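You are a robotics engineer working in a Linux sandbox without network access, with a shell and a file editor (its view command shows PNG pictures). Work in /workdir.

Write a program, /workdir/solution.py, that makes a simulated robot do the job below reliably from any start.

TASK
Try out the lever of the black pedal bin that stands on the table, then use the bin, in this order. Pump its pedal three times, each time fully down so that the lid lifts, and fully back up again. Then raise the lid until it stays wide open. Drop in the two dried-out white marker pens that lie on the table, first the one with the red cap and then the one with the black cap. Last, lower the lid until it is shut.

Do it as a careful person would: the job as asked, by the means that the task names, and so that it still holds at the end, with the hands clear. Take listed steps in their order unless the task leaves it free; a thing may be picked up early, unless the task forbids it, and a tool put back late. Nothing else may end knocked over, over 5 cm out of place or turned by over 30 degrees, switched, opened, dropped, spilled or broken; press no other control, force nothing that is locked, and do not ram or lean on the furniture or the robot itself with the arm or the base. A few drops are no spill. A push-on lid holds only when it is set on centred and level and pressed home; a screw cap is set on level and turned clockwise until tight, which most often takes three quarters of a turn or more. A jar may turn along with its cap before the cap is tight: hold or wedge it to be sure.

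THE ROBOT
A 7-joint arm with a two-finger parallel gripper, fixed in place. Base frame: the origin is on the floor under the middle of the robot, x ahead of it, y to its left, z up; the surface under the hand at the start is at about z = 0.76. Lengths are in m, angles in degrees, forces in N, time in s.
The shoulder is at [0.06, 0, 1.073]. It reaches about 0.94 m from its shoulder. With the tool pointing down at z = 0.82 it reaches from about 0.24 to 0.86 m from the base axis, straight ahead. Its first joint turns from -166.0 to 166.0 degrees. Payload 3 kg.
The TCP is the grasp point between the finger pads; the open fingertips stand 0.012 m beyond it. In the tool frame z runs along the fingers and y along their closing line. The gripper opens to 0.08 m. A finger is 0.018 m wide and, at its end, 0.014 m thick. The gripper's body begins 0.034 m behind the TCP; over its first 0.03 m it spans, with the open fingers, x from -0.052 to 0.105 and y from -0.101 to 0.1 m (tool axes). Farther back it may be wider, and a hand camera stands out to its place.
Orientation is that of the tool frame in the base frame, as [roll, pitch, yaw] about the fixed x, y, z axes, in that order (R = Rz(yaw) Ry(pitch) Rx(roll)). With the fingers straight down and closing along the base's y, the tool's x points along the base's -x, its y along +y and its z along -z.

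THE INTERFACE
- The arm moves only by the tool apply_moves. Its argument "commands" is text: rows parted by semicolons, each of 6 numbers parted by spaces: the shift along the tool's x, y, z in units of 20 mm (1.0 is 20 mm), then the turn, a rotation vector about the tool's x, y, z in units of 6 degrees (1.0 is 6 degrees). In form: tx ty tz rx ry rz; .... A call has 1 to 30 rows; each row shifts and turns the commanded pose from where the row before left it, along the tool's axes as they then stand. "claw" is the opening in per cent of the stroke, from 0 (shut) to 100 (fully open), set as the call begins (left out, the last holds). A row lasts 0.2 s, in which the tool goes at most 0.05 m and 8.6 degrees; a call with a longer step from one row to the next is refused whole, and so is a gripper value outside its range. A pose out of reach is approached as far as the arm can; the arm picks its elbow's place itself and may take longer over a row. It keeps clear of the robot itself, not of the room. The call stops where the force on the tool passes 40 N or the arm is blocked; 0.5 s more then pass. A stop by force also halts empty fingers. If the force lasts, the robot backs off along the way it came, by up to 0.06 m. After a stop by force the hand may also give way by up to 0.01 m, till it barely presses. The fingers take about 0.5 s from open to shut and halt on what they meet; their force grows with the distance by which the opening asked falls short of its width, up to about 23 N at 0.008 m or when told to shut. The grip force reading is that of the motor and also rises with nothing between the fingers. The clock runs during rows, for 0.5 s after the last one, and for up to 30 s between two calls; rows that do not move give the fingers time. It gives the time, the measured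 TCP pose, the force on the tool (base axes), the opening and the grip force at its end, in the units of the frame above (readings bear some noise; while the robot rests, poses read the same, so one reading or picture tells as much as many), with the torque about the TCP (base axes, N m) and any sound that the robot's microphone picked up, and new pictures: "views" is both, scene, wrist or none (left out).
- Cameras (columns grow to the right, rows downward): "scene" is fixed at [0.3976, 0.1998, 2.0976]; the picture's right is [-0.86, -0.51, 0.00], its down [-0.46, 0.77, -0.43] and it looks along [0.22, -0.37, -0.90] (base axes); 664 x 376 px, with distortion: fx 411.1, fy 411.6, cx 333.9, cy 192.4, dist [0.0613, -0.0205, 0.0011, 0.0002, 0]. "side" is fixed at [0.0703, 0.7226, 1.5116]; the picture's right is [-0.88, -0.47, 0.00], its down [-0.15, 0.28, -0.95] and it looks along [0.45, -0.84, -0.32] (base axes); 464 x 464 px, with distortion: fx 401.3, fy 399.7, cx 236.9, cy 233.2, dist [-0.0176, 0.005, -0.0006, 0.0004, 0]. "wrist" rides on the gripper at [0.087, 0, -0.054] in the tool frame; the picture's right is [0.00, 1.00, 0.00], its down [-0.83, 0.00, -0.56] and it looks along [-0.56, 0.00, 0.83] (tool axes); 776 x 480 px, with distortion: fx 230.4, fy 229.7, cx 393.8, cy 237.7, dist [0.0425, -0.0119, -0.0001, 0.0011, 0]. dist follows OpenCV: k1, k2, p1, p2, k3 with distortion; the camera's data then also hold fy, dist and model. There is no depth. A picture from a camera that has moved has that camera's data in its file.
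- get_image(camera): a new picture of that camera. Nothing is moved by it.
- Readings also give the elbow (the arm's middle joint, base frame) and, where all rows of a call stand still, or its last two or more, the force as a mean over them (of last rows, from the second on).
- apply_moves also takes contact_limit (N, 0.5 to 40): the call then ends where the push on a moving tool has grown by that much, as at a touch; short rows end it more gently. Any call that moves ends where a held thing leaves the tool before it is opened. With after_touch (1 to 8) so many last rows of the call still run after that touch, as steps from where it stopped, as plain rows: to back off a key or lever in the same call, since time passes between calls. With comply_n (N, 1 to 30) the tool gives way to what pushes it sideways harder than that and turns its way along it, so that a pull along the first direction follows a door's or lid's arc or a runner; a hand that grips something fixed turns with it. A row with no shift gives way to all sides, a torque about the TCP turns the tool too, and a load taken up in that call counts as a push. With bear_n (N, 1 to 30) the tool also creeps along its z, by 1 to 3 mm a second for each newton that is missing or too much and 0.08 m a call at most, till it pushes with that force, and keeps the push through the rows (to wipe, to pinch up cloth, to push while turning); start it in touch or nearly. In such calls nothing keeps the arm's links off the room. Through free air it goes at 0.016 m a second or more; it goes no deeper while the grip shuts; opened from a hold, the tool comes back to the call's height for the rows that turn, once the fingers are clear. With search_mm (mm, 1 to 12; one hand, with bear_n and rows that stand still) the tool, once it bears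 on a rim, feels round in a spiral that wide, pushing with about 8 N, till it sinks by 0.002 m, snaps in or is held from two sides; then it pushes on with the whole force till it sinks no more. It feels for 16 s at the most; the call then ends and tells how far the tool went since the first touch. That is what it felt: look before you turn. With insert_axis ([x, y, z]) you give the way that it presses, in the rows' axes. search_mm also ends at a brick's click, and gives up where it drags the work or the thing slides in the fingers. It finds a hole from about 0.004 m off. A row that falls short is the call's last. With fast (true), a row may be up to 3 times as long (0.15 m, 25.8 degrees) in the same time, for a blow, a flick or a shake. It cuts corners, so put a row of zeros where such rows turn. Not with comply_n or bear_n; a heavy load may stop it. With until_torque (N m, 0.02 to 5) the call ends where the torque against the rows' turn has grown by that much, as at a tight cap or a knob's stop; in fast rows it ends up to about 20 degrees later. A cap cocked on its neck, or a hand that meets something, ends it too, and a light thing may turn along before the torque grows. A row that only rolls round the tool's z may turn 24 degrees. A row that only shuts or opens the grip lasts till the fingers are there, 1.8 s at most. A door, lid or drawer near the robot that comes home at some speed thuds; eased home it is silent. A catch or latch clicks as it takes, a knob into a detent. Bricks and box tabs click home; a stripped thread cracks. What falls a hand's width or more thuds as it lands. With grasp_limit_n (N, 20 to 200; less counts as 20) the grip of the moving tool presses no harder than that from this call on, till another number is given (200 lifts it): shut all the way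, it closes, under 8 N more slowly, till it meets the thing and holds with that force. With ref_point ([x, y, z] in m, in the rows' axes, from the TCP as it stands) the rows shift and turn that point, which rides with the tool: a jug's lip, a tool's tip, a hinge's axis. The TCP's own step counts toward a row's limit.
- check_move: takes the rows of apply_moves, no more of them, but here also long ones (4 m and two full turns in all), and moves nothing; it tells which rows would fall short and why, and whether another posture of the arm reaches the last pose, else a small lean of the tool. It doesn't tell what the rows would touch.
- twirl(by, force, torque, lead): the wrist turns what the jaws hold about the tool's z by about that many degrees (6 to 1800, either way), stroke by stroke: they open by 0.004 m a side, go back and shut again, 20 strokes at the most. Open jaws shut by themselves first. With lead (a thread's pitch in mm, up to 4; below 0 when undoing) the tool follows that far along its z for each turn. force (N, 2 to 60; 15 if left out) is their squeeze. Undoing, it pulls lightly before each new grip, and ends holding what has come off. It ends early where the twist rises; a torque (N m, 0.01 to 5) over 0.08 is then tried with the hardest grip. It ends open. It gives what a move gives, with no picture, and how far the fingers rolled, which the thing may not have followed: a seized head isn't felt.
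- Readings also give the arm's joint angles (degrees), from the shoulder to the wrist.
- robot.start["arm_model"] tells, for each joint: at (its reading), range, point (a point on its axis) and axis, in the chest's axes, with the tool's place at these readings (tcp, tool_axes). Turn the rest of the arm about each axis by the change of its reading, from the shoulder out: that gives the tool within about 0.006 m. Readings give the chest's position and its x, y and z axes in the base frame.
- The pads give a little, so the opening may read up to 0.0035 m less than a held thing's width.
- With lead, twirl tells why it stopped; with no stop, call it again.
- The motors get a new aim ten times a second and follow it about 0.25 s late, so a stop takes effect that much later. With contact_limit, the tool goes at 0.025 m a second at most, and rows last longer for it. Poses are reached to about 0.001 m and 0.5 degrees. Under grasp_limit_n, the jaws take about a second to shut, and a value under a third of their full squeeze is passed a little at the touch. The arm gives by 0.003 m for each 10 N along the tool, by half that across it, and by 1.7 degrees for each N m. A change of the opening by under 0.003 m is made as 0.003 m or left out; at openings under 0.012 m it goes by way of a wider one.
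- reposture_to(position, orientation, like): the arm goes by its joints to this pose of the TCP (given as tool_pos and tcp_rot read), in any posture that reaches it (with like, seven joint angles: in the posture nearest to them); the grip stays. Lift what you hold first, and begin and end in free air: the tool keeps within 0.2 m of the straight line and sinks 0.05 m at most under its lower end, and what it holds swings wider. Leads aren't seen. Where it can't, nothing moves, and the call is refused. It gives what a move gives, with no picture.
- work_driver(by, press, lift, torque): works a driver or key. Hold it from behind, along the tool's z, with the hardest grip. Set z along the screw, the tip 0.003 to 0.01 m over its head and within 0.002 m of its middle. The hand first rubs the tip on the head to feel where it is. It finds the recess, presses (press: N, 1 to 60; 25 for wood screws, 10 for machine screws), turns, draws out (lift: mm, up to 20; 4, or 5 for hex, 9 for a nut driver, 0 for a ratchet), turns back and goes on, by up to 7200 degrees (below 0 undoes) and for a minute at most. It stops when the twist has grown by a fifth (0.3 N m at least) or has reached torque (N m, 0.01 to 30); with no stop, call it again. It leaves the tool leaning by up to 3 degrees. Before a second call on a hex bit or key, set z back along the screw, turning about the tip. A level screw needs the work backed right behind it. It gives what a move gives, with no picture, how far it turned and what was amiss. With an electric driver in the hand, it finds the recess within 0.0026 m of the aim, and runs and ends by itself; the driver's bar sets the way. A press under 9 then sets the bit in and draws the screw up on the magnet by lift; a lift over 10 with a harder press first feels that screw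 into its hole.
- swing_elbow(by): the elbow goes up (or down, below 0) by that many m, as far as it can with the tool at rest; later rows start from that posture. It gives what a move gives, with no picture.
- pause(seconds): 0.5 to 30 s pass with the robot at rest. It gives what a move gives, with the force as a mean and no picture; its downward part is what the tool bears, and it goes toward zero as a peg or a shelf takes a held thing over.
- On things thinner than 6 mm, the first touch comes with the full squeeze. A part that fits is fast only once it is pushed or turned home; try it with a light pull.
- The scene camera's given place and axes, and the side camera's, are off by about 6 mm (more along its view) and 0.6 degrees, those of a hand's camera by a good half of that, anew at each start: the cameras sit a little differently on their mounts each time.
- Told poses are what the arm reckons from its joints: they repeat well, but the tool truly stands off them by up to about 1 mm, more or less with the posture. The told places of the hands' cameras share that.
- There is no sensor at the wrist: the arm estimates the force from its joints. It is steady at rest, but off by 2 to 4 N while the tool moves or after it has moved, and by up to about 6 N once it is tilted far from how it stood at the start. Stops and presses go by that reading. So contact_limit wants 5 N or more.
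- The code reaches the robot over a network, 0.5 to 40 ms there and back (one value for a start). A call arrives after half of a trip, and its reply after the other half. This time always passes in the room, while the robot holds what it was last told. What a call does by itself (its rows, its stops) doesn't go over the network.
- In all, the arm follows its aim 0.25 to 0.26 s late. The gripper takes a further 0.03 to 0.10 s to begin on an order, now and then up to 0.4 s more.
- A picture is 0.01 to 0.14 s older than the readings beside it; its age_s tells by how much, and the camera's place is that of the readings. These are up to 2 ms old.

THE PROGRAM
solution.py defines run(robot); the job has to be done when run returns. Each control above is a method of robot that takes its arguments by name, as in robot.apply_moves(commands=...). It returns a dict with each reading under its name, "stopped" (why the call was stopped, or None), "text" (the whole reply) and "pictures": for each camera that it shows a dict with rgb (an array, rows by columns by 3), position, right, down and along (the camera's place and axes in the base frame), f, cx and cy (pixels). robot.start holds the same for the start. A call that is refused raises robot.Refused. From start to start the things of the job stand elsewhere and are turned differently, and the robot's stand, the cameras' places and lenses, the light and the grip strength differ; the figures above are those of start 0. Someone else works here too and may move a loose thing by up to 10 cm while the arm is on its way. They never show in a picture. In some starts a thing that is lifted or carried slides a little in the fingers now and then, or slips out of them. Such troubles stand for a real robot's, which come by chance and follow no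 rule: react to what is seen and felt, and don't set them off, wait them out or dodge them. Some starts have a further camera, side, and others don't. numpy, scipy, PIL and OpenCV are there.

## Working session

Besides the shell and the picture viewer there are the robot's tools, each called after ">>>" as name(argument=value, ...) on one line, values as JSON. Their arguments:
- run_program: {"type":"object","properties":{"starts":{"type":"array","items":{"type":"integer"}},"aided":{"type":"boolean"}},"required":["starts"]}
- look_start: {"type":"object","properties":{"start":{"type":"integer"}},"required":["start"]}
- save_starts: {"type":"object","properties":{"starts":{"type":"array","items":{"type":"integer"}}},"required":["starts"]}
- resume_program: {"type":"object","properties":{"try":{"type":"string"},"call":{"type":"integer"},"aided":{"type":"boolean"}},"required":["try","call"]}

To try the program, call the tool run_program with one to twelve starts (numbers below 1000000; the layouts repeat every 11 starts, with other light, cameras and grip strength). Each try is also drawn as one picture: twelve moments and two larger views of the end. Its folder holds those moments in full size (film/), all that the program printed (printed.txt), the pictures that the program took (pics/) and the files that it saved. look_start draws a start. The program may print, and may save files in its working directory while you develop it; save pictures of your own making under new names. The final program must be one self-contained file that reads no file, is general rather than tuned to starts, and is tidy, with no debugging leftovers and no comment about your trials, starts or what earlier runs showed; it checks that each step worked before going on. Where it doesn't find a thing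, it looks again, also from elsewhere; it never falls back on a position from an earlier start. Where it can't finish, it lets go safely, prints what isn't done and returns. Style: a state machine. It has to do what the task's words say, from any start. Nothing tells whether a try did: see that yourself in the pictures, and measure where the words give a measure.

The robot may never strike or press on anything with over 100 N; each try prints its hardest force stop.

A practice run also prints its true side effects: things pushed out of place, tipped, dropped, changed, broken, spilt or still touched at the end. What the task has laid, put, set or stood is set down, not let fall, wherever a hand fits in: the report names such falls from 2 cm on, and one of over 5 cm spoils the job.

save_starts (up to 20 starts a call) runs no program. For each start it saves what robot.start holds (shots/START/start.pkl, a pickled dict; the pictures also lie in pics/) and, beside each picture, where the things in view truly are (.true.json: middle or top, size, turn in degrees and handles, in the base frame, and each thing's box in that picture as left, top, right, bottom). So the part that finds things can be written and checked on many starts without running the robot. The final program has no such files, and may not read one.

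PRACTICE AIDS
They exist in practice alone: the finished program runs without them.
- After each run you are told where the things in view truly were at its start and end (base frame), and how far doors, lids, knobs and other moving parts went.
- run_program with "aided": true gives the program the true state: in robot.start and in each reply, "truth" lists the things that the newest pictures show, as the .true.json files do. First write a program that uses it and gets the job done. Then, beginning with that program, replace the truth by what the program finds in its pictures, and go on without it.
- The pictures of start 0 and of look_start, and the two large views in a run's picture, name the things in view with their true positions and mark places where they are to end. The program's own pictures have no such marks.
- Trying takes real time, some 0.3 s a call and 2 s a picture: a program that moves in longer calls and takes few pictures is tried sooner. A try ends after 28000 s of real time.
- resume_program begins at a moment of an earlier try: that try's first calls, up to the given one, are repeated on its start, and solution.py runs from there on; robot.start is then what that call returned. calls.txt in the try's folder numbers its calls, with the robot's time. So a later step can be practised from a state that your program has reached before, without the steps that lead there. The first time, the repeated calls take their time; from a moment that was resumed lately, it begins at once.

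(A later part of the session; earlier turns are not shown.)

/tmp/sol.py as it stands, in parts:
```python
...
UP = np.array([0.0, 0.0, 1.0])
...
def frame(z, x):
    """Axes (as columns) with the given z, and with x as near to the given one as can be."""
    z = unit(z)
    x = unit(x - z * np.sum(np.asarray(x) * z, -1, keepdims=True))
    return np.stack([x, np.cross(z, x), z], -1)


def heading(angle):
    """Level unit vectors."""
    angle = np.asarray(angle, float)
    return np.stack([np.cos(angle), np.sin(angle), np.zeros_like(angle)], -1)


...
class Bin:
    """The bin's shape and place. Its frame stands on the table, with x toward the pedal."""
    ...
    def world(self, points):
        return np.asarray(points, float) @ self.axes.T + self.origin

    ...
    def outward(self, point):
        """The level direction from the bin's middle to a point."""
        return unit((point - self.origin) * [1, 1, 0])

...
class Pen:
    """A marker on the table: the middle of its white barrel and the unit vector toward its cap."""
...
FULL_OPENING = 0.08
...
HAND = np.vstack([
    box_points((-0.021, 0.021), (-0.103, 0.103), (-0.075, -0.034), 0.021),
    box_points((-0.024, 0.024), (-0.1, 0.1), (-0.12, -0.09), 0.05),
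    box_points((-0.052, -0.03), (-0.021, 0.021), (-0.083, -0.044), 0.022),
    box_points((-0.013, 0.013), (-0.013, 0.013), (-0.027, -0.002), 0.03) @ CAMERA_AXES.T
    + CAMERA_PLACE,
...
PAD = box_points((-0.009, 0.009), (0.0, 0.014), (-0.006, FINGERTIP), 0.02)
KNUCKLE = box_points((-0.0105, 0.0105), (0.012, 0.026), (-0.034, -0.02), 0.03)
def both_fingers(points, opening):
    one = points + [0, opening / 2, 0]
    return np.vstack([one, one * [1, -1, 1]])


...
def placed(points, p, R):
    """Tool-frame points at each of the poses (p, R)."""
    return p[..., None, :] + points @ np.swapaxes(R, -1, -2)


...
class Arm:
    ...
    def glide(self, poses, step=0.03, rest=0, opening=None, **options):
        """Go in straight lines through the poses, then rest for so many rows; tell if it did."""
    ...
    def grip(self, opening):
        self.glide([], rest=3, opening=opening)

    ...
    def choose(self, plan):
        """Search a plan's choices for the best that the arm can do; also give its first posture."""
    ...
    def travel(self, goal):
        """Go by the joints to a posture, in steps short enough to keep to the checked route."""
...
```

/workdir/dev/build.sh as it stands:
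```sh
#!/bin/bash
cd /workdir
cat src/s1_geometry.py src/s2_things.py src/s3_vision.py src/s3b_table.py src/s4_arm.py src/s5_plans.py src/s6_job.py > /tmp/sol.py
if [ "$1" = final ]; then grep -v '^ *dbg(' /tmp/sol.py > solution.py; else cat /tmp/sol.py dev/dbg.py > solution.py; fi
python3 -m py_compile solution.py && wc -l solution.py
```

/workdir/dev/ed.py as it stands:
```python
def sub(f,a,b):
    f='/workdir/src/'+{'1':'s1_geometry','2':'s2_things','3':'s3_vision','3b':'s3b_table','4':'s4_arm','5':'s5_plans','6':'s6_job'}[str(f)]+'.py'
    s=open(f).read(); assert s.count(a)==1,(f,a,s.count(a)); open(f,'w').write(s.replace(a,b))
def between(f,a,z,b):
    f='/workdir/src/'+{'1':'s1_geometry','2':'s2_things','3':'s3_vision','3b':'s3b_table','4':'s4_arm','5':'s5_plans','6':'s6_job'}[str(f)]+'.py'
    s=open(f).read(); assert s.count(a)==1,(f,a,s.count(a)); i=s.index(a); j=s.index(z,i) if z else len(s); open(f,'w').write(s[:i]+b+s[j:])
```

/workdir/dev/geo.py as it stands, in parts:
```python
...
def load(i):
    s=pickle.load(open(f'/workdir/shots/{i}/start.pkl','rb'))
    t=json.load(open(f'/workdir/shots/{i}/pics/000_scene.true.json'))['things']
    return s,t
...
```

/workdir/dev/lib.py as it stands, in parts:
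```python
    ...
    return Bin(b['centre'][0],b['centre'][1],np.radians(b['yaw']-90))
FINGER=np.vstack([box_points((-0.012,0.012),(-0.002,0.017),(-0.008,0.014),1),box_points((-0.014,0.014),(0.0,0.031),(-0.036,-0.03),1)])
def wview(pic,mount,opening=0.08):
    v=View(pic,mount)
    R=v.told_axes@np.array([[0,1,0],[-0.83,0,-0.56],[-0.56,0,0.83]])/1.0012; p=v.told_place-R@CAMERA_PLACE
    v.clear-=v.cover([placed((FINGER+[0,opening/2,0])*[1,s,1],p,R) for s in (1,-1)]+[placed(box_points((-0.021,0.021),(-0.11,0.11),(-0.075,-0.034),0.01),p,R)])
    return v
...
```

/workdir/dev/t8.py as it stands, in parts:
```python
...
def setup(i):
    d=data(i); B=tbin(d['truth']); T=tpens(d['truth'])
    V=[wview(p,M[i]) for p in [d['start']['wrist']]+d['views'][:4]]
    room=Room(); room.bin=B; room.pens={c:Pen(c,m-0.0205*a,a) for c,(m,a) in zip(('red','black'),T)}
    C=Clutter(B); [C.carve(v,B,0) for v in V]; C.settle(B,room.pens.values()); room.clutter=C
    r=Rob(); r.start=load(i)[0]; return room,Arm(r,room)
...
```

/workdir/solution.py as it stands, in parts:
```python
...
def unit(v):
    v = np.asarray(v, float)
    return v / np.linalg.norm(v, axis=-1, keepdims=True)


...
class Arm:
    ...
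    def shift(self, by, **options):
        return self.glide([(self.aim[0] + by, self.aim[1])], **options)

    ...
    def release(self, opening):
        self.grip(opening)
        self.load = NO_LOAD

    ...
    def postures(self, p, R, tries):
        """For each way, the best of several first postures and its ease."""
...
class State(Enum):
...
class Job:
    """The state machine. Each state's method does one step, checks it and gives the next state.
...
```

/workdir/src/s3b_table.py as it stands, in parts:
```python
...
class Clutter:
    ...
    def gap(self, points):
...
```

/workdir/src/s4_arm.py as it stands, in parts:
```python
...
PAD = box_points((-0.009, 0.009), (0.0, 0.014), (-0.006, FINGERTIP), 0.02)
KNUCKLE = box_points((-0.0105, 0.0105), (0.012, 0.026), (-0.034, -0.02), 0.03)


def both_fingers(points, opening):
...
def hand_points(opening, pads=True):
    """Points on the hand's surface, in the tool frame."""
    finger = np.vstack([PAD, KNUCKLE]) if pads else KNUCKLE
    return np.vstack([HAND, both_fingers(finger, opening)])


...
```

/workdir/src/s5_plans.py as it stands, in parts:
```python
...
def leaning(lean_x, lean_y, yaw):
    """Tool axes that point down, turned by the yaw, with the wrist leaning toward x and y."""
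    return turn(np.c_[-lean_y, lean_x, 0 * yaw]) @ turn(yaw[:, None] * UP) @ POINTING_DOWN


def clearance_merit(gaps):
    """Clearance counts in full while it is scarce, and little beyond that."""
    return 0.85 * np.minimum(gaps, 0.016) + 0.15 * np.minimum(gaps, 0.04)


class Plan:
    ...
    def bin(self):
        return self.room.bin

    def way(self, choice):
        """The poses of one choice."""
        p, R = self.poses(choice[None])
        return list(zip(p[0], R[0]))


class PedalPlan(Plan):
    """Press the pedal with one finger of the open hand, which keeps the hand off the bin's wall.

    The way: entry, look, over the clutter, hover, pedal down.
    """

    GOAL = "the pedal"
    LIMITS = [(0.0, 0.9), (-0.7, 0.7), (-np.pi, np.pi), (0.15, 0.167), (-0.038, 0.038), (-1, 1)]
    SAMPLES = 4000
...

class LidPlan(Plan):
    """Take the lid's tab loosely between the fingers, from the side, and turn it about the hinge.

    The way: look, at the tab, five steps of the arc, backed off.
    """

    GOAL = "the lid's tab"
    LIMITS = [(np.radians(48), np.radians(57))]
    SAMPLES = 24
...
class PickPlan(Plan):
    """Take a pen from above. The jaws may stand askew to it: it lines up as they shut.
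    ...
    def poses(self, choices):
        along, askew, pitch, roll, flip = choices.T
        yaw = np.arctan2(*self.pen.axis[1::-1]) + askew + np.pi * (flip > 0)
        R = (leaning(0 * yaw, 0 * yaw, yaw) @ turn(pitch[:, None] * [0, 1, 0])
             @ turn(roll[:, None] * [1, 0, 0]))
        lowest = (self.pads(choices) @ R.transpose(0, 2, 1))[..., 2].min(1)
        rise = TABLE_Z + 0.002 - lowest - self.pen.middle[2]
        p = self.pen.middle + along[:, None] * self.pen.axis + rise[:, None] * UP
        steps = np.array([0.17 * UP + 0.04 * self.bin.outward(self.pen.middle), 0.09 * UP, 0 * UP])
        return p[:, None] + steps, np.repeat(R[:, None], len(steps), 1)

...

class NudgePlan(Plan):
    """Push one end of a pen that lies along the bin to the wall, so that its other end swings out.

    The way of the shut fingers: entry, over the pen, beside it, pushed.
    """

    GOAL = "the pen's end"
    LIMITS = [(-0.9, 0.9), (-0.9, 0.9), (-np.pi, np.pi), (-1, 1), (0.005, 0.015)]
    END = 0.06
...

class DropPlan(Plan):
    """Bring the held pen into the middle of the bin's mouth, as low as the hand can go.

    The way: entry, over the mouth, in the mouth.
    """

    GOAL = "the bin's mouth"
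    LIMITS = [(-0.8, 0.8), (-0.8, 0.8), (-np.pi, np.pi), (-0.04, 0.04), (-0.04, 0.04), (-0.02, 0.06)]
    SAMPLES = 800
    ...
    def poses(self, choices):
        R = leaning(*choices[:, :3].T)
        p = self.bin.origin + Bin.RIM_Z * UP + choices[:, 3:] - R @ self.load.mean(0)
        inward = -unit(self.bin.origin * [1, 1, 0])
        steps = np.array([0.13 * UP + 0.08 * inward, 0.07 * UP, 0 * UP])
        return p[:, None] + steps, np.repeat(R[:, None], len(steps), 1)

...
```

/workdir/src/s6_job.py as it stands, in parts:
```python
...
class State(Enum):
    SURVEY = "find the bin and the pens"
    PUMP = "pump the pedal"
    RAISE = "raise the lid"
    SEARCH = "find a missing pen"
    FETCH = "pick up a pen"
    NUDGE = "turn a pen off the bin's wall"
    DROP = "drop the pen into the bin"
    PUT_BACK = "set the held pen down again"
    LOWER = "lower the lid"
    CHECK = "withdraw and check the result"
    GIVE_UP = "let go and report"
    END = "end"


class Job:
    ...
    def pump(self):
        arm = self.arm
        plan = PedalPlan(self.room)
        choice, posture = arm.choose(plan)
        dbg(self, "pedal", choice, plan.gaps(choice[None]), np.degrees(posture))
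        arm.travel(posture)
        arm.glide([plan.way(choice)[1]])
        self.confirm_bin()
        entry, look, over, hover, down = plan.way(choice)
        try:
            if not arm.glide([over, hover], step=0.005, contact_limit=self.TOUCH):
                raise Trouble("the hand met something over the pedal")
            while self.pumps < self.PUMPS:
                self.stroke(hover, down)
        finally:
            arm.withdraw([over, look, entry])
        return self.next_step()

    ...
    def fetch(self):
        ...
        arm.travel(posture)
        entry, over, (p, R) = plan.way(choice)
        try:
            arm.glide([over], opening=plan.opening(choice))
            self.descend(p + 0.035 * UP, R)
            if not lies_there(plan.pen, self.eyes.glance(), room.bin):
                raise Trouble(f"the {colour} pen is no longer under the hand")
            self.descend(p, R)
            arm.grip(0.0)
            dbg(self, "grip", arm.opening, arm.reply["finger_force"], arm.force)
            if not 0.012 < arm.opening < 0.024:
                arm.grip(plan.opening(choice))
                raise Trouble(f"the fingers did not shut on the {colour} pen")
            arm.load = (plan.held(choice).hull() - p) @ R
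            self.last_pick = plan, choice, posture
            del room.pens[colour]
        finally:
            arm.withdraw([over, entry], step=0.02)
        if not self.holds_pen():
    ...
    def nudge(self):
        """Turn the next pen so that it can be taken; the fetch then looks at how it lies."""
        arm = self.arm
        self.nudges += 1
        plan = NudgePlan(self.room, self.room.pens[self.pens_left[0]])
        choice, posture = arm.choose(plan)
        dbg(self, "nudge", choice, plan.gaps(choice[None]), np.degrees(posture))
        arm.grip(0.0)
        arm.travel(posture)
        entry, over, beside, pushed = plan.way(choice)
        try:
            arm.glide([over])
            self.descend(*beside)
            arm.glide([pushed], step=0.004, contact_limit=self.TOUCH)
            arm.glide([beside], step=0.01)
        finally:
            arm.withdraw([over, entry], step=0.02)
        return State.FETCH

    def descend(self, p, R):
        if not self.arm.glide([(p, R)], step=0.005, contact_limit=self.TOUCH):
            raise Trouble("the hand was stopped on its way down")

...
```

>>> run_program(starts=[27,28,29,22])

```text
start 27: the program ran to its end; ended at 264 s after 152 calls; force stops 0; side effects: none; picture: runs/012_start27/film.png
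truly, at the start (base frame, m): pedal middle [0.744, 0.1, 0.799], turned to -0.0 degrees (shut 0.0, open 6.0); pedal bin lid middle [0.744, -0.049, 1.123], turned to -0.0 degrees (shut 0.0, open 94.0); marker pen middle [0.673, -0.258, 0.769], turned -125.0 degrees; pedal bin middle [0.744, -0.05, 0.932], turned 180.0 degrees; marker pen middle [0.405, -0.176, 0.769], turned -161.0 degrees
truly, at the end (base frame, m): pedal middle [0.744, 0.1, 0.799], turned to -0.0 degrees (shut 0.0, open 6.0); pedal bin lid middle [0.744, -0.049, 1.123], turned to -0.0 degrees (shut 0.0, open 94.0); marker pen middle [0.748, -0.059, 0.792], turned -39.0 degrees; pedal bin middle [0.744, -0.05, 0.932], turned 180.0 degrees; marker pen middle [0.818, -0.019, 0.793], turned 119.0 degrees
truly, parts that move: pedal turns from 0 (shut) to 6 (open) degrees: -0 at the start, -0 to -0 on the way, -0 at the end; pedal bin lid turns from 0 (shut) to 94 (open) degrees: -0 at the start, -0 to 94 on the way, -0 at the end; iron heat dial turns from 0 (shut) to 270 (open) degrees: 0 at the start, 0 to 0 on the way, 0 at the end; top thread box lid turns from 0 (shut) to 150 (open) degrees: -0 at the start, -0 to -0 on the way, -0 at the end; bottom thread box lid turns from 0 (shut) to 150 (open) degrees: -0 at the start, -0 to -0 on the way, -0 at the end; middle thread box lid turns from 0 (shut) to 150 (open) degrees: -0 at the start, -0 to -0 on the way, -0 at the end
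The job is done.

start 28: the program ran to its end; ended at 238 s after 134 calls; force stops 0; side effects: none; picture: runs/012_start28/film.png
truly, at the start (base frame, m): pedal middle [0.63, -0.488, 0.799], turned to -0.0 degrees (shut 0.0, open 6.0); pedal bin lid middle [0.525, -0.594, 1.123], turned to -0.0 degrees (shut 0.0, open 94.0); marker pen middle [0.333, -0.561, 0.769], turned -129.0 degrees; pedal bin middle [0.524, -0.595, 0.932], turned 135.0 degrees; marker pen middle [0.371, -0.365, 0.769], turned -45.0 degrees
truly, at the end (base frame, m): pedal middle [0.63, -0.488, 0.799], turned to -0.0 degrees (shut 0.0, open 6.0); pedal bin lid middle [0.525, -0.594, 1.123], turned to -0.0 degrees (shut 0.0, open 94.0); marker pen middle [0.56, -0.623, 0.793], turned -96.0 degrees; pedal bin middle [0.524, -0.594, 0.932], turned 135.0 degrees; marker pen middle [0.542, -0.59, 0.806], turned -6.0 degrees
truly, parts that move: pedal turns from 0 (shut) to 6 (open) degrees: -0 at the start, -0 to -0 on the way, -0 at the end; pedal bin lid turns from 0 (shut) to 94 (open) degrees: -0 at the start, -0 to 94 on the way, -0 at the end; iron heat dial turns from 0 (shut) to 270 (open) degrees: 0 at the start, 0 to 0 on the way, 0 at the end; top thread box lid turns from 0 (shut) to 150 (open) degrees: -0 at the start, -0 to -0 on the way, -0 at the end
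The job is done.

start 29: the program ran to its end; ended at 235 s after 132 calls; force stops 0; side effects: none; picture: runs/012_start29/film.png
truly, at the start (base frame, m): pedal middle [0.648, -0.506, 0.799], turned to -0.0 degrees (shut 0.0, open 6.0); pedal bin lid middle [0.542, -0.612, 1.123], turned to -0.0 degrees (shut 0.0, open 94.0); marker pen middle [0.29, -0.632, 0.769], turned 126.0 degrees; pedal bin middle [0.542, -0.612, 0.932], turned 135.0 degrees; marker pen middle [0.388, -0.503, 0.769], turned -131.0 degrees
truly, at the end (base frame, m): pedal middle [0.648, -0.506, 0.799], turned to -0.0 degrees (shut 0.0, open 6.0); pedal bin lid middle [0.542, -0.612, 1.123], turned to -0.0 degrees (shut 0.0, open 94.0); marker pen middle [0.571, -0.58, 0.792], turned 140.0 degrees; pedal bin middle [0.542, -0.612, 0.932], turned 135.0 degrees; marker pen middle [0.493, -0.647, 0.792], turned -24.0 degrees
truly, parts that move: pedal turns from 0 (shut) to 6 (open) degrees: -0 at the start, -0 to -0 on the way, -0 at the end; pedal bin lid turns from 0 (shut) to 94 (open) degrees: -0 at the start, -0 to 94 on the way, -0 at the end
The job is done.

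start 22: the program ran to its end; ended at 265 s after 146 calls; force stops 1, the hardest at 40 N; side effects: none; picture: runs/012_start22/film.png
truly, at the start (base frame, m): pedal middle [0.754, 0.1, 0.799], turned to -0.0 degrees (shut 0.0, open 6.0); pedal bin lid middle [0.754, -0.049, 1.123], turned to -0.0 degrees (shut 0.0, open 94.0); marker pen middle [0.588, -0.134, 0.769], turned -104.0 degrees; pedal bin middle [0.754, -0.05, 0.932], turned 180.0 degrees; marker pen middle [0.411, -0.084, 0.769], turned -136.0 degrees
truly, at the end (base frame, m): pedal middle [0.754, 0.1, 0.799], turned to -0.0 degrees (shut 0.0, open 6.0); pedal bin lid middle [0.754, -0.049, 1.123], turned to -0.0 degrees (shut 0.0, open 94.0); marker pen middle [0.747, 0.013, 0.792], turned 35.0 degrees; pedal bin middle [0.754, -0.05, 0.932], turned 180.0 degrees; marker pen middle [0.732, -0.055, 0.802], turned 92.0 degrees
truly, parts that move: pedal turns from 0 (shut) to 6 (open) degrees: -0 at the start, -0 to -0 on the way, -0 at the end; pedal bin lid turns from 0 (shut) to 94 (open) degrees: -0 at the start, -0 to 94 on the way, -0 at the end; iron heat dial turns from 0 (shut) to 270 (open) degrees: 0 at the start, 0 to 0 on the way, 0 at the end
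The job is done.
```

```bash
cd /workdir; for s in 27 28 29 22; do echo $s; grep -E " (pen red|pen black 0.[4-9]|pick|shove|nudge|grip|STOP|TROUBLE|inside) ?" runs/012_start$s/dbg.txt | cut -c1-170; done
```

```text
27
21 pen red 0.6260 [0.6731 -0.2591 0.7690] [-0.5718 -0.8204 -0.0000] 0.2198
21 pen black 0.6164 [0.4053 -0.1774 0.7690] [-0.9463 -0.3232 -0.0000] 0.3620
47 shove [-0.5808 0.0829 -1.97 -0.2610 0.0089] [-0.0155]
68 STOP stopped in row 3: the force on the tool changed by as much as was asked; the commanded pose now lies on the row's line, as far along as the tool got p [ 0.6668 -0
106 pen black 0.6393 [0.4055 -0.1762 0.7690] [-0.9462 -0.3236 -0.0000] 0.3613
106 pen red 0.6361 [0.6662 -0.2529 0.7690] [-0.5882 -0.8087 -0.0000] 0.2167
130 pen red 0.6300 [0.6667 -0.2540 0.7690] [-0.5889 -0.8082 -0.0000] 0.2175
130 pen black 0.5026 [0.4066 -0.1775 0.7690] [-0.9446 -0.3282 -0.0000] 0.3606
130 pick [-0.0108 -0.0727 -0.1928 0.0999 -0.9133] [0.0203] [-68.4 32.2 45.8 107 -19.1 42.7 -64.8]
146 grip 0.0159 22.9 [-1.3 -0.5000 -1.1]
176 inside 0.9278
184 pen black 0.6137 [0.4050 -0.1779 0.7690] [-0.9471 -0.3210 -0.0000] 0.3602
184 pick [-0.0053 -0.0018 0.5037 0.0016 -0.6617] [0.0219] [-22.9 -7.48 -0.0115 146 -20.7 65.5 -28.9]
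197 grip 0.0159 23.1 [-1.1 -1.1 -0.3000]
223 inside 1.96
28
21 pen red 0.5918 [0.3333 -0.5612 0.7690] [-0.6304 -0.7763 -0.0000] 0.1939
21 pen black 0.5380 [0.3717 -0.3638 0.7690] [0.7043 -0.7099 -0.0000] 0.2764
48 shove [-0.5324 0.0964 2.45 0.4051 0.0115] [0.0145]
60 STOP stopped in row 16: the force on the tool changed by as much as was asked; the commanded pose now lies on the row's line, as far along as the tool got p [ 0.3477 -
98 pen red 0.6097 [0.3634 -0.5758 0.7690] [-0.4939 -0.8695 -0.0000] 0.1622
98 pen black 0.5122 [0.3719 -0.3641 0.7690] [0.7020 -0.7122 -0.0000] 0.2760
119 pen red 0.6588 [0.3639 -0.5752 0.7690] [-0.4968 -0.8679 -0.0000] 0.1617
119 pen black 0.4548 [0.3501 -0.3351 0.7690] [-0.6044 0.7966 0.0000] 0.3122
119 pick [0.0434 -0.0782 0.6544 -0.1874 0.1904] [0.0157] [-103 40.6 33.5 87.1 15.1 73.8 48]
133 grip 0.0165 37.8 [-0.8000 -2.2 2.5]
162 inside 0.9056
169 pen black 0.6017 [0.3718 -0.3644 0.7690] [0.7030 -0.7111 -0.0000] 0.2761
169 pick [0.0196 -0.2745 0.2144 -0.0013 0.9344] [0.0195] [-49.7 1.59 0.2192 135 3.03 55.8 9.62]
180 grip 0.0186 37.7 [0.7000 0.1000 2.5]
201 inside 1.72
29
22 pen red 0.6315 [0.2890 -0.6316 0.7690] [-0.5836 0.8120 0.0000] 0.2526
22 pen black 0.6189 [0.3882 -0.5015 0.7690] [-0.6643 -0.7475 -0.0000] 0.1884
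55 pen red 0.6444 [0.2883 -0.6315 0.7690] [-0.5846 0.8113 0.0000] 0.2533
55 pen black 0.6365 [0.3887 -0.5026 0.7690] [-0.6603 -0.7510 -0.0000] 0.1865
55 pick [-0.0009 -0.0100 0.0555 0.0003 -0.5315] [0.0220] [-73.4 28.9 0.2387 96.3 -1.35 57.8 -17.7]
68 grip 0.0157 37 [-1.9 -0.6000 1.5]
91 inside 0.7778
91 shove [-0.4313 0.3042 2.06 0.8859 0.0137] [0.0149]
105 STOP stopped in row 14: the force on the tool changed by as much as was asked; the commanded pose now lies on the row's line, as far along as the tool got p [ 0.3955 
144 pen black 0.6147 [0.4113 -0.5205 0.7690] [-0.6451 -0.7641 -0.0000] 0.1585
161 pen black 0.6288 [0.4115 -0.5200 0.7690] [-0.6483 -0.7614 -0.0000] 0.1586
161 pick [0.0175 -0.4469 0.8939 -0.2000 0.4071] [0.0050] [-70.7 17.4 0.6316 120 68.3 56.4 43.3]
175 grip 0.0165 36.7 [-2.7 1.6 4.2]
202 inside 2
22
24 pen black 0.6623 [0.4126 -0.0847 0.7690] [-0.7124 -0.7018 -0.0000] 0.3443
24 pen red 0.6587 [0.5891 -0.1334 0.7690] [-0.2442 -0.9697 -0.0000] 0.1857
53 shove [-0.4683 -0.6635 1.22 0.5285 0.0051] [0.0095]
72 STOP stopped in row 8: the force on the tool passed its limit at 40 N (the readings are from after the stop); the commanded pose is now the measured one p [ 0.5523 -0.
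119 pen black 0.6427 [0.4134 -0.0839 0.7690] [-0.7125 -0.7017 -0.0000] 0.3431
119 pen red 0.5885 [0.5717 -0.0531 0.7690] [-0.3086 -0.9512 -0.0000] 0.1834
139 pen black 0.6236 [0.4127 -0.0851 0.7690] [-0.7139 -0.7003 -0.0000] 0.3439
139 pen red 0.6058 [0.5719 -0.0549 0.7690] [-0.3076 -0.9515 -0.0000] 0.1832
139 pick [0.0272 -0.2928 0.6230 0.0045 0.3510] [0.0163] [-34.4 -2.88 16.9 145 57.7 42.5 61.5]
154 grip 0.0195 35 [1.1 2.2 0.2000]
180 inside 0.5944
186 pen black 0.6258 [0.4127 -0.0846 0.7690] [-0.7092 -0.7050 -0.0000] 0.3442
186 pick [-0.0082 -0.1715 0.4013 -0.0014 -1] [0.0220] [-9.68 -16.7 2.33 155 -16.9 60 -31.7]
198 grip 0.0160 35 [0.5000 -0.4000 0.3000]
226 inside 1.32
```

```bash
cd /workdir; for s in 27 28 29; do echo $s; grep -B2 -A2 "stopped in" runs/012_start$s/moves.txt | cut -c1-140; done
```

```text
27
64.5 p [ 0.6475 -0.3359  0.9514] miss [-0.6 -0.3 -0.3] f [-0.2 -2.2  0.7] tq [0.34, 0.07, 0.07] w 0.0000 q [-70  28  40 120 -12   8 -95]  
66.6 p [ 0.6677 -0.2913  0.7934] miss [ 4.7 -1.3 11.7] f [ 3.9 -2.  20.9] tq [0.22, 0.03, -0.07] w 0.0000 q [-48  46  19 116 -17 -11 -89]  
67.8 p [ 0.6668 -0.2905  0.7931] miss [-27.4 -95.8  11.4] f [ 0.  -0.6  1.3] tq [0.25, 0.13, 0.03] w 0.0000 q [-48  45  19 116 -16 -11 -88] 
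68.5 p [ 0.6666 -0.2913  0.7923] miss [ 3.6 -1.3 10.6] f [ 4.9 -1.4 17.7] tq [0.43, 0.1, -0.07] w 0.0000 q [-48  46  19 116 -17 -11 -88]  
69.7 p [ 0.6628 -0.2906  0.8721] miss [-0.2 -0.6  0.4] f [ 0.9 -0.4 -1. ] tq [0.16, 0.24, -0.08] w 0.0000 q [-54  35  26 121 -17  -3 -86]  
28
54.1 p [ 0.2462 -0.5463  0.9507] miss [-0.5  0.2 -0.2] f [-0.4 -1.6  0.8] tq [0.02, 0.16, 0.18] w 0.0000 q [-149   37   74  130  -12   28  -
56.2 p [ 0.294  -0.555   0.7806] miss [ 0.  -0.5 -0.3] f [-0.4 -1.3  2. ] tq [0.08, 0.35, 0.03] w 0.0000 q [-120   52   45  122  -20   10  -
60.0 p [ 0.3477 -0.5633  0.7811] miss [-14.3   2.7   0.2] f [ 0.5 -1.1  1.1] tq [-0.06, 0.31, 0.03] w 0.0000 q [-111   53   43  117  -18   1
60.9 p [ 0.294  -0.5536  0.7809] miss [0.  0.9 0. ] f [ 0.5 -1.7  0.2] tq [-0.03, 0.3, 0.05] w 0.0000 q [-120   51   45  123  -19   10  -32]
62.0 p [ 0.2943 -0.5547  0.8699] miss [ 0.3 -0.2 -1. ] f [ 0.8 -0.6  0.2] tq [-0.04, 0.36, -0.09] w 0.0000 q [-129   42   56  126  -14   18 
29
99.7 p [ 0.3172 -0.4517  0.9499] miss [-0.4  0.1 -0.7] f [-0.8  0.8 -1. ] tq [0.05, -0.13, 0.1] w 0.0000 q [-99   1  43 144  58  11 -50]  
101.6 p [ 0.3575 -0.4797  0.7818] miss [0.9 0.  1.2] f [-1.9  0.2 -0.8] tq [-0.01, -0.22, 0.29] w 0.0000 q [-99  44  46 131  47 -19 -56]  
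105.0 p [ 0.3955 -0.507   0.7802] miss [-10.7   8.2  -0.4] f [-1.2 -0.5 -1.2] tq [0.08, -0.22, 0.25] w 0.0000 q [-86  43  36 123  50 -13 -54
105.9 p [ 0.3565 -0.4803  0.7798] miss [-0.1 -0.6 -0.8] f [-1.1  1.1 -1.5] tq [0.04, -0.26, 0.17] w 0.0000 q [-99  44  45 131  46 -18 -56]  
107.2 p [ 0.357  -0.4791  0.8711] miss [0.4 0.6 0.5] f [-0.9 -0.1 -0.3] tq [0.09, -0.2, 0.18] w 0.0000 q [-94  23  40 136  51  -3 -49]  
```

```bash
cd /workdir/dev; cat > e4.py <<'EOF'
from ed import *
between(5,'class PedalPlan(Plan):','class LidPlan(Plan):','''class FingerPlan(Plan):
    """Work with one finger of the open hand, which keeps the hand off the bin's wall.

    The first choices are the hand's two leans, its yaw and the finger.
    """

    SAMPLES = 4000
    ROUNDS = 24

    @staticmethod
    def finger(choices, points):
        """Points of the finger that works, in the tool frame."""
        return (points + [0, FULL_OPENING / 2, 0]) * np.where(choices[:, 3:4, None] > 0, 1, [1, -1, 1])

    def rest_of_hand(self, choices):
        idle = self.finger(-choices, FINGER)
        return np.concatenate([np.tile(HAND, (len(choices), 1, 1)), idle], 1)[:, None]


class PedalPlan(FingerPlan):
    """Press the pedal. The way: entry, look, over the clutter, hover, pedal down."""

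    GOAL = "the pedal"
    LIMITS = [(0.0, 0.9), (-0.7, 0.7), (-np.pi, np.pi), (-1, 1), (0.15, 0.167), (-0.038, 0.038)]
    HOVER = 0.01

    def poses(self, choices):
        R = self.bin.axes @ leaning(*choices[:, :3].T)
        pad = self.finger(choices, PAD) @ R.transpose(0, 2, 1)
        tip = pad[np.arange(len(R)), pad[..., 2].argmin(1)]
        touch = self.bin.world(np.c_[choices[:, 4:], np.full(len(R), Bin.PEDAL_Z)]) - tip
        steps = np.array([(0.05, 0.04 * self.bin.side, 0.2), (0, 0, 0.14), (0, 0, 0.07),
                          (0, 0, self.HOVER), (0, 0, -Bin.PEDAL_TRAVEL - 0.002)])
        return self.unturned(touch[:, None] + steps @ self.bin.axes.T, R)

    def gaps(self, choices):
        p, R = self.poses(choices)
        hand = placed(self.rest_of_hand(choices), p[:, [0, 1, 4]], R[:, :3])
        finger = placed(self.finger(choices, FINGER), p[:, 2], R[:, 2])
        return np.minimum(self.room.gap(hand).min((1, 2)), self.room.gap(finger).min(1))

    def merits(self, choices):
        near_edge = np.maximum(abs(choices[:, 4:]) - (0.16, 0.025), 0).sum(1)
        return clearance_merit(self.gaps(choices)) - 0.15 * near_edge


class NudgePlan(FingerPlan):
    """Push a pen that lies along the bin's wall lengthwise, till it stands off the wall.

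    The way: entry, over the pen's end, behind it, pushed.
    """

    GOAL = "the pen's end"
    LIMITS = [(-0.9, 0.9), (-0.9, 0.9), (-np.pi, np.pi), (-1, 1), (-1, 1), (0.04, 0.12)]

    def __init__(self, room, pen):
        super().__init__(room)
        self.pen = pen

    def ahead(self, choices):
        return np.sign(choices[:, 4:5]) * self.pen.axis

    def poses(self, choices):
        R, ahead = leaning(*choices[:, :3].T), self.ahead(choices)
        pad = self.finger(choices, PAD[PAD[:, 2] > 0]) @ R.transpose(0, 2, 1)
        tip = np.c_[pad[..., :2].mean(1), pad[..., 2].min(1)]
        behind = self.pen.middle - (Pen.LENGTH / 2 + 0.02) * ahead - 0.006 * UP - tip
        stops = [behind + 0.05 * self.bin.outward(behind) + 0.17 * UP, behind + 0.09 * UP, behind,
                 behind + choices[:, 5:] * ahead]
        return self.unturned(np.stack(stops, 1), R)

    def gaps(self, choices):
        p, R = self.poses(choices)
        hand = placed(self.rest_of_hand(choices), p, R)
        finger = placed(self.finger(choices, FINGER)[:, None], p + 0.01 * UP, R)
        return np.minimum(self.room.gap(hand).min((1, 2)),
                          self.room.gap(finger, self.pen.colour).min((1, 2)) + 0.004)

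    def merits(self, choices):
        ahead = self.ahead(choices)
        pushed = self.pen.middle + (choices[:, 5:] - 0.01) * ahead
        slant = abs(np.sum(leaning(*choices[:, :3].T)[..., 2] * ahead, 1))
        return (np.minimum(self.gaps(choices), 0.006) + 0.3 * self.bin.gap(pushed, 0.0)
                - 0.01 * slant - 0.03 * np.linalg.norm(pushed[:, :2], axis=1))


''')
between(5,'''class NudgePlan(Plan):''','class DropPlan(Plan):','')
sub(5,'''        return list(zip(p[0], R[0]))
''','''        return list(zip(p[0], R[0]))

    @staticmethod
    def unturned(p, R):
        """Ways along each of which the hand keeps its axes."""
        return p, np.repeat(R[:, None], p.shape[1], 1)
''')
sub(5,'''0.09 * UP, 0 * UP])
        return p[:, None] + steps, np.repeat(R[:, None], len(steps), 1)''','''0.09 * UP, 0 * UP])
        return self.unturned(p[:, None] + steps, R)''')
sub(5,'''0.07 * UP, 0 * UP])
        return p[:, None] + steps, np.repeat(R[:, None], len(steps), 1)''','''0.07 * UP, 0 * UP])
        return self.unturned(p[:, None] + steps, R)''')
sub(4,'''(-0.034, -0.02), 0.03)
''','''(-0.034, -0.02), 0.03)
FINGER = np.vstack([PAD, KNUCKLE])
''')
sub(4,'''    finger = np.vstack([PAD, KNUCKLE]) if pads else KNUCKLE
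    return np.vstack([HAND, both_fingers(finger, opening)])''','''    return np.vstack([HAND, both_fingers(FINGER if pads else KNUCKLE, opening)])''')
between(6,'''        arm.grip(0.0)
        arm.travel(posture)
        entry, over, beside''','        finally:','''        arm.travel(posture)
        entry, over, behind, pushed = plan.way(choice)
        try:
            arm.glide([over])
            self.descend(*behind)
            arm.glide([pushed], step=0.004, contact_limit=self.TOUCH)
            arm.glide([behind], step=0.01)
''')
sub(6,'''"""Turn the next pen so''','''"""Shift the next pen so''')
sub(6,'''"turn a pen off the bin's wall"''','''"push a pen off the bin's wall"''')
EOF
python3 e4.py; sed -i 's/^FINGER=np.vstack/FINGER_=np.vstack/; s/placed((FINGER+\[0,opening/placed((FINGER_+[0,opening/' lib.py; ./build.sh
cat > t24.py <<'EOF'
from t8 import *
import sys
i=int(sys.argv[1]); room,arm=setup(i); B=room.bin
pl=PedalPlan(room); c,q=arm.choose(pl); print('pedal',c,pl.gaps(c[None]))
room.lid=Bin.WIDE_OPEN
for bearing in (60,100,150,190):
    row=[]
    for r,ang in ((0.133,0),(0.145,0)):
        b=np.radians(bearing); m=B.world(r*heading(b))+0.009*UP; a=heading(b+np.pi/2+np.radians(ang))@B.axes.T
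        pen=Pen('red',m-0.0205*a,a); room.pens={'red':pen}; pl=NudgePlan(room,pen)
        try:
            c,q=arm.choose(pl); row.append('%s %6.3f'%(c,pl.gaps(c[None])[0]))
            m2=m+(c[5]-0.012)*pl.ahead(c[None])[0]; pen=Pen('red',m2-0.0205*a,a); room.pens={'red':pen}; pl=PickPlan(room,pen); c,q=arm.choose(pl); row.append('then %.3f |'%pl.gaps(c[None])[0])
        except Trouble: row.append('   -  ')
    print(i,bearing,*row,flush=True)
EOF
export OMP_NUM_THREADS=1; python3 t24.py 0 > /tmp/a.txt & python3 t24.py 4 > /tmp/b.txt; wait; cat /tmp/a.txt /tmp/b.txt
```

```text
1637 solution.py
pedal [0.459 0.104 0.278 1.    0.167 0.031] [0.016]
0 60 [-0.426  0.479  2.606  0.691  1.     0.12 ]  0.006 then 0.016 | [-0.327  0.386  2.592  0.525  0.31   0.12 ]  0.007 then 0.019 |
0 100 [-0.897 -0.331  0.115  0.477 -0.981  0.12 ]  0.006 then 0.010 | [-0.877 -0.245 -0.024  0.77  -0.121  0.12 ]  0.006 then 0.013 |
0 150 [-0.299 -0.799 -2.533 -1.     0.59   0.086]  0.004    -   [-0.266 -0.635 -2.349 -0.945  0.929  0.11 ]  0.006    -  
0 190 [-0.61  -0.282 -2.153  0.609  0.457  0.04 ]  0.006    -   [-0.37  -0.212 -2.193  0.731  0.354  0.04 ]  0.006    -  
pedal [0.182 0.357 0.517 0.641 0.162 0.038] [-0.006]
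4 60 [-0.204  0.785  2.428  0.426 -0.531  0.052]  0.007 then -0.018 | [-0.127  0.729  2.276  0.953 -0.688  0.089]  0.006 then -0.013 |
4 100 [-0.573  0.183  2.617 -0.954 -0.434  0.12 ]  0.006 then 0.009 | [-0.804  0.548 -0.268 -0.794 -0.255  0.12 ]  0.006 then 0.013 |
4 150 [-0.9   -0.456  0.183  0.335  0.763  0.115]  0.006    -   [-0.751  0.085 -0.039 -0.123  0.962  0.12 ]  0.008    -  
4 190 [-0.409 -0.576 -2.606 -0.526  0.916  0.048]  0.006 then -0.027 | [-0.329 -0.432 -2.335 -0.893  0.442  0.066]  0.008 then -0.027 |
```

```bash
cd /workdir/dev; python3 - <<'EOF'
from ed import *
sub(5,'- 0.03 * np.linalg.norm(pushed[:, :2], axis=1))','- 0.2 * np.linalg.norm(pushed[:, :2], axis=1))')
EOF
export OMP_NUM_THREADS=1; python3 t24.py 0 > /tmp/a.txt & python3 t24.py 4 > /tmp/b.txt; wait; cat /tmp/a.txt /tmp/b.txt
./build.sh
cat > harness_wall.py <<'EOF'


_drop = Job.drop


def drop(self):
    colour = self.pens_left[0]
    if colour in self.__dict__.setdefault("shoved", []):
        return _drop(self)
    self.shoved.append(colour)
    arm, room = self.arm, self.room
    bearing = np.radians({"red": 85, "black": 115}[colour])
    along = heading(bearing + np.pi / 2) @ room.bin.axes.T
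    held = unit(arm.load[8:].mean(0) - arm.load[:8].mean(0))
    ways = []
    for sign in (1, -1):
        R = frame(sign * along, -UP) @ frame(held, UP).T
        ways.append((room.bin.world(0.1375 * heading(bearing) + 0.375 * UP) - R @ arm.load.mean(0), R))
    p, R = (np.array(v) for v in zip(*ways))
    q, ease = arm.postures(p[:, None] + 0.08 * UP, R[:, None], 20)
    k = ease.argmax()
    arm.travel(q[k])
    arm.glide([(p[k], R[k])], step=0.005, contact_limit=8)
    arm.release(0.04)
    arm.shift(0.08 * UP)
    return State.SURVEY


Job.drop = drop
Job.PUMPS = 0
EOF
cat harness_wall.py >> ../solution.py
```

```text
pedal [0.459 0.104 0.278 1.    0.167 0.031] [0.016]
0 60 [-0.41   0.7    2.724  0.666  0.428  0.12 ]  0.006 then 0.016 | [-0.33   0.374  2.58   0.594  0.216  0.12 ]  0.006 then 0.019 |
0 100 [-0.9   -0.34   0.125  1.    -0.196  0.12 ]  0.006 then 0.010 | [-0.877 -0.247 -0.016  0.987 -0.369  0.12 ]  0.006 then 0.013 |
0 150 [-0.791 -0.171 -2.13   0.713 -0.153  0.12 ]  0.003 then 0.018 | [-0.65  -0.076 -2.229  0.791 -0.634  0.12 ]  0.004 then 0.016 |
0 190    -   [-0.9   -0.45  -1.738  0.637  0.032  0.11 ] -0.012    -  
pedal [0.182 0.357 0.517 0.641 0.162 0.038] [-0.006]
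4 60 [-0.166  0.419  1.716  0.084  0.778  0.12 ] -0.008 then 0.016 | [-0.083  0.2    1.538  0.066  0.735  0.12 ] -0.005 then 0.018 |
4 100 [-0.56   0.167  2.649 -0.751 -0.735  0.12 ]  0.006 then 0.009 | [-0.798  0.453 -0.801  0.922 -0.19   0.12 ]  0.006 then 0.013 |
4 150 [-0.9   -0.211  0.272  0.622 -0.942  0.12 ] -0.002 then 0.016 | [-0.61   0.355  3.142  0.389 -1.     0.12 ]  0.006 then 0.016 |
4 190 [-0.361 -0.514 -2.48  -0.848  0.613  0.04 ]  0.007 then -0.020 | [-0.304 -0.434 -2.638 -0.279  0.161  0.04 ]  0.007 then -0.014 |
1637 solution.py
```

>>> run_program(starts=[25,23,24])

```text
start 25: the program ran to its end; ended at 345 s after 182 calls; force stops 0; side effects: none; picture: runs/013_start25/film.png
truly, at the start (base frame, m): pedal middle [0.668, -0.455, 0.799], turned to -0.0 degrees (shut 0.0, open 6.0); pedal bin lid middle [0.562, -0.561, 1.123], turned to -0.0 degrees (shut 0.0, open 94.0); marker pen middle [0.332, -0.368, 0.769], turned -67.0 degrees; pedal bin middle [0.562, -0.561, 0.932], turned 135.0 degrees; marker pen middle [0.364, -0.291, 0.769], turned 135.0 degrees
truly, at the end (base frame, m): pedal middle [0.668, -0.455, 0.799], turned to -0.0 degrees (shut 0.0, open 6.0); pedal bin lid middle [0.562, -0.561, 1.123], turned to -0.0 degrees (shut 0.0, open 94.0); marker pen middle [0.572, -0.608, 0.793], turned -98.0 degrees; pedal bin middle [0.562, -0.561, 0.932], turned 135.0 degrees; marker pen middle [0.626, -0.586, 0.793], turned -94.0 degrees
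truly, parts that move: pedal turns from 0 (shut) to 6 (open) degrees: -0 at the start, -0 to -0 on the way, -0 at the end; pedal bin lid turns from 0 (shut) to 94 (open) degrees: -0 at the start, -0 to 94 on the way, -0 at the end
Trying to drop the pen into the bin: it found no way there; nothing moved.
The job is done.

start 23: the program ran to its end; ended at 439 s after 232 calls; force stops 0; side effects: none; picture: runs/013_start23/film.png
truly, at the start (base frame, m): pedal middle [0.8, 0.148, 0.799], turned to -0.0 degrees (shut 0.0, open 6.0); pedal bin lid middle [0.8, -0.001, 1.123], turned to -0.0 degrees (shut 0.0, open 94.0); marker pen middle [0.634, -0.277, 0.769], turned 110.0 degrees; pedal bin middle [0.8, -0.002, 0.932], turned 180.0 degrees; marker pen middle [0.399, -0.074, 0.769], turned -145.0 degrees
truly, at the end (base frame, m): pedal middle [0.789, 0.134, 0.799], turned to -0.0 degrees (shut 0.0, open 6.0); pedal bin lid middle [0.807, -0.014, 1.123], turned to -0.0 degrees (shut 0.0, open 94.0); marker pen middle [0.852, 0.002, 0.792], turned -146.0 degrees; pedal bin middle [0.807, -0.015, 0.932], turned -173.0 degrees; marker pen middle [0.817, 0.017, 0.793], turned -158.0 degrees
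truly, parts that move: pedal turns from 0 (shut) to 6 (open) degrees: -0 at the start, -0 to -0 on the way, -0 at the end; pedal bin lid turns from 0 (shut) to 94 (open) degrees: -0 at the start, -0 to 94 on the way, -0 at the end; iron heat dial turns from 0 (shut) to 270 (open) degrees: 0 at the start, 0 to 0 on the way, 0 at the end; top thread box lid turns from 0 (shut) to 150 (open) degrees: -0 at the start, -0 to -0 on the way, -0 at the end; bottom thread box lid turns from 0 (shut) to 150 (open) degrees: -0 at the start, -0 to -0 on the way, -0 at the end; middle thread box lid turns from 0 (shut) to 150 (open) degrees: -0 at the start, -0 to -0 on the way, -0 at the end
The job is done.

start 24: the program ran to its end; ended at 398 s after 206 calls; force stops 0; side effects: none; picture: runs/013_start24/film.png
truly, at the start (base frame, m): pedal middle [0.668, -0.464, 0.799], turned to -0.0 degrees (shut 0.0, open 6.0); pedal bin lid middle [0.562, -0.569, 1.123], turned to -0.0 degrees (shut 0.0, open 94.0); marker pen middle [0.18, -0.532, 0.769], turned 165.0 degrees; pedal bin middle [0.561, -0.57, 0.932], turned 135.0 degrees; marker pen middle [0.269, -0.328, 0.769], turned 90.0 degrees
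truly, at the end (base frame, m): pedal middle [0.667, -0.464, 0.799], turned to -0.0 degrees (shut 0.0, open 6.0); pedal bin lid middle [0.562, -0.569, 1.123], turned to -0.0 degrees (shut 0.0, open 94.0); marker pen middle [0.581, -0.591, 0.792], turned -177.0 degrees; pedal bin middle [0.561, -0.57, 0.932], turned 135.0 degrees; marker pen middle [0.6, -0.544, 0.794], turned -2.0 degrees
truly, parts that move: pedal turns from 0 (shut) to 6 (open) degrees: -0 at the start, -0 to -0 on the way, -0 at the end; pedal bin lid turns from 0 (shut) to 94 (open) degrees: -0 at the start, -0 to 94 on the way, -0 at the end; iron heat dial turns from 0 (shut) to 270 (open) degrees: 0 at the start, 0 to 0 on the way, 0 at the end; top thread box lid turns from 0 (shut) to 150 (open) degrees: -0 at the start, -0 to -0 on the way, -0 at the end; middle thread box lid turns from 0 (shut) to 150 (open) degrees: -0 at the start, -0 to -0 on the way, -0 at the end; bottom thread box lid turns from 0 (shut) to 150 (open) degrees: -0 at the start, -0 to -0 on the way, -0 at the end
The job is done.
```

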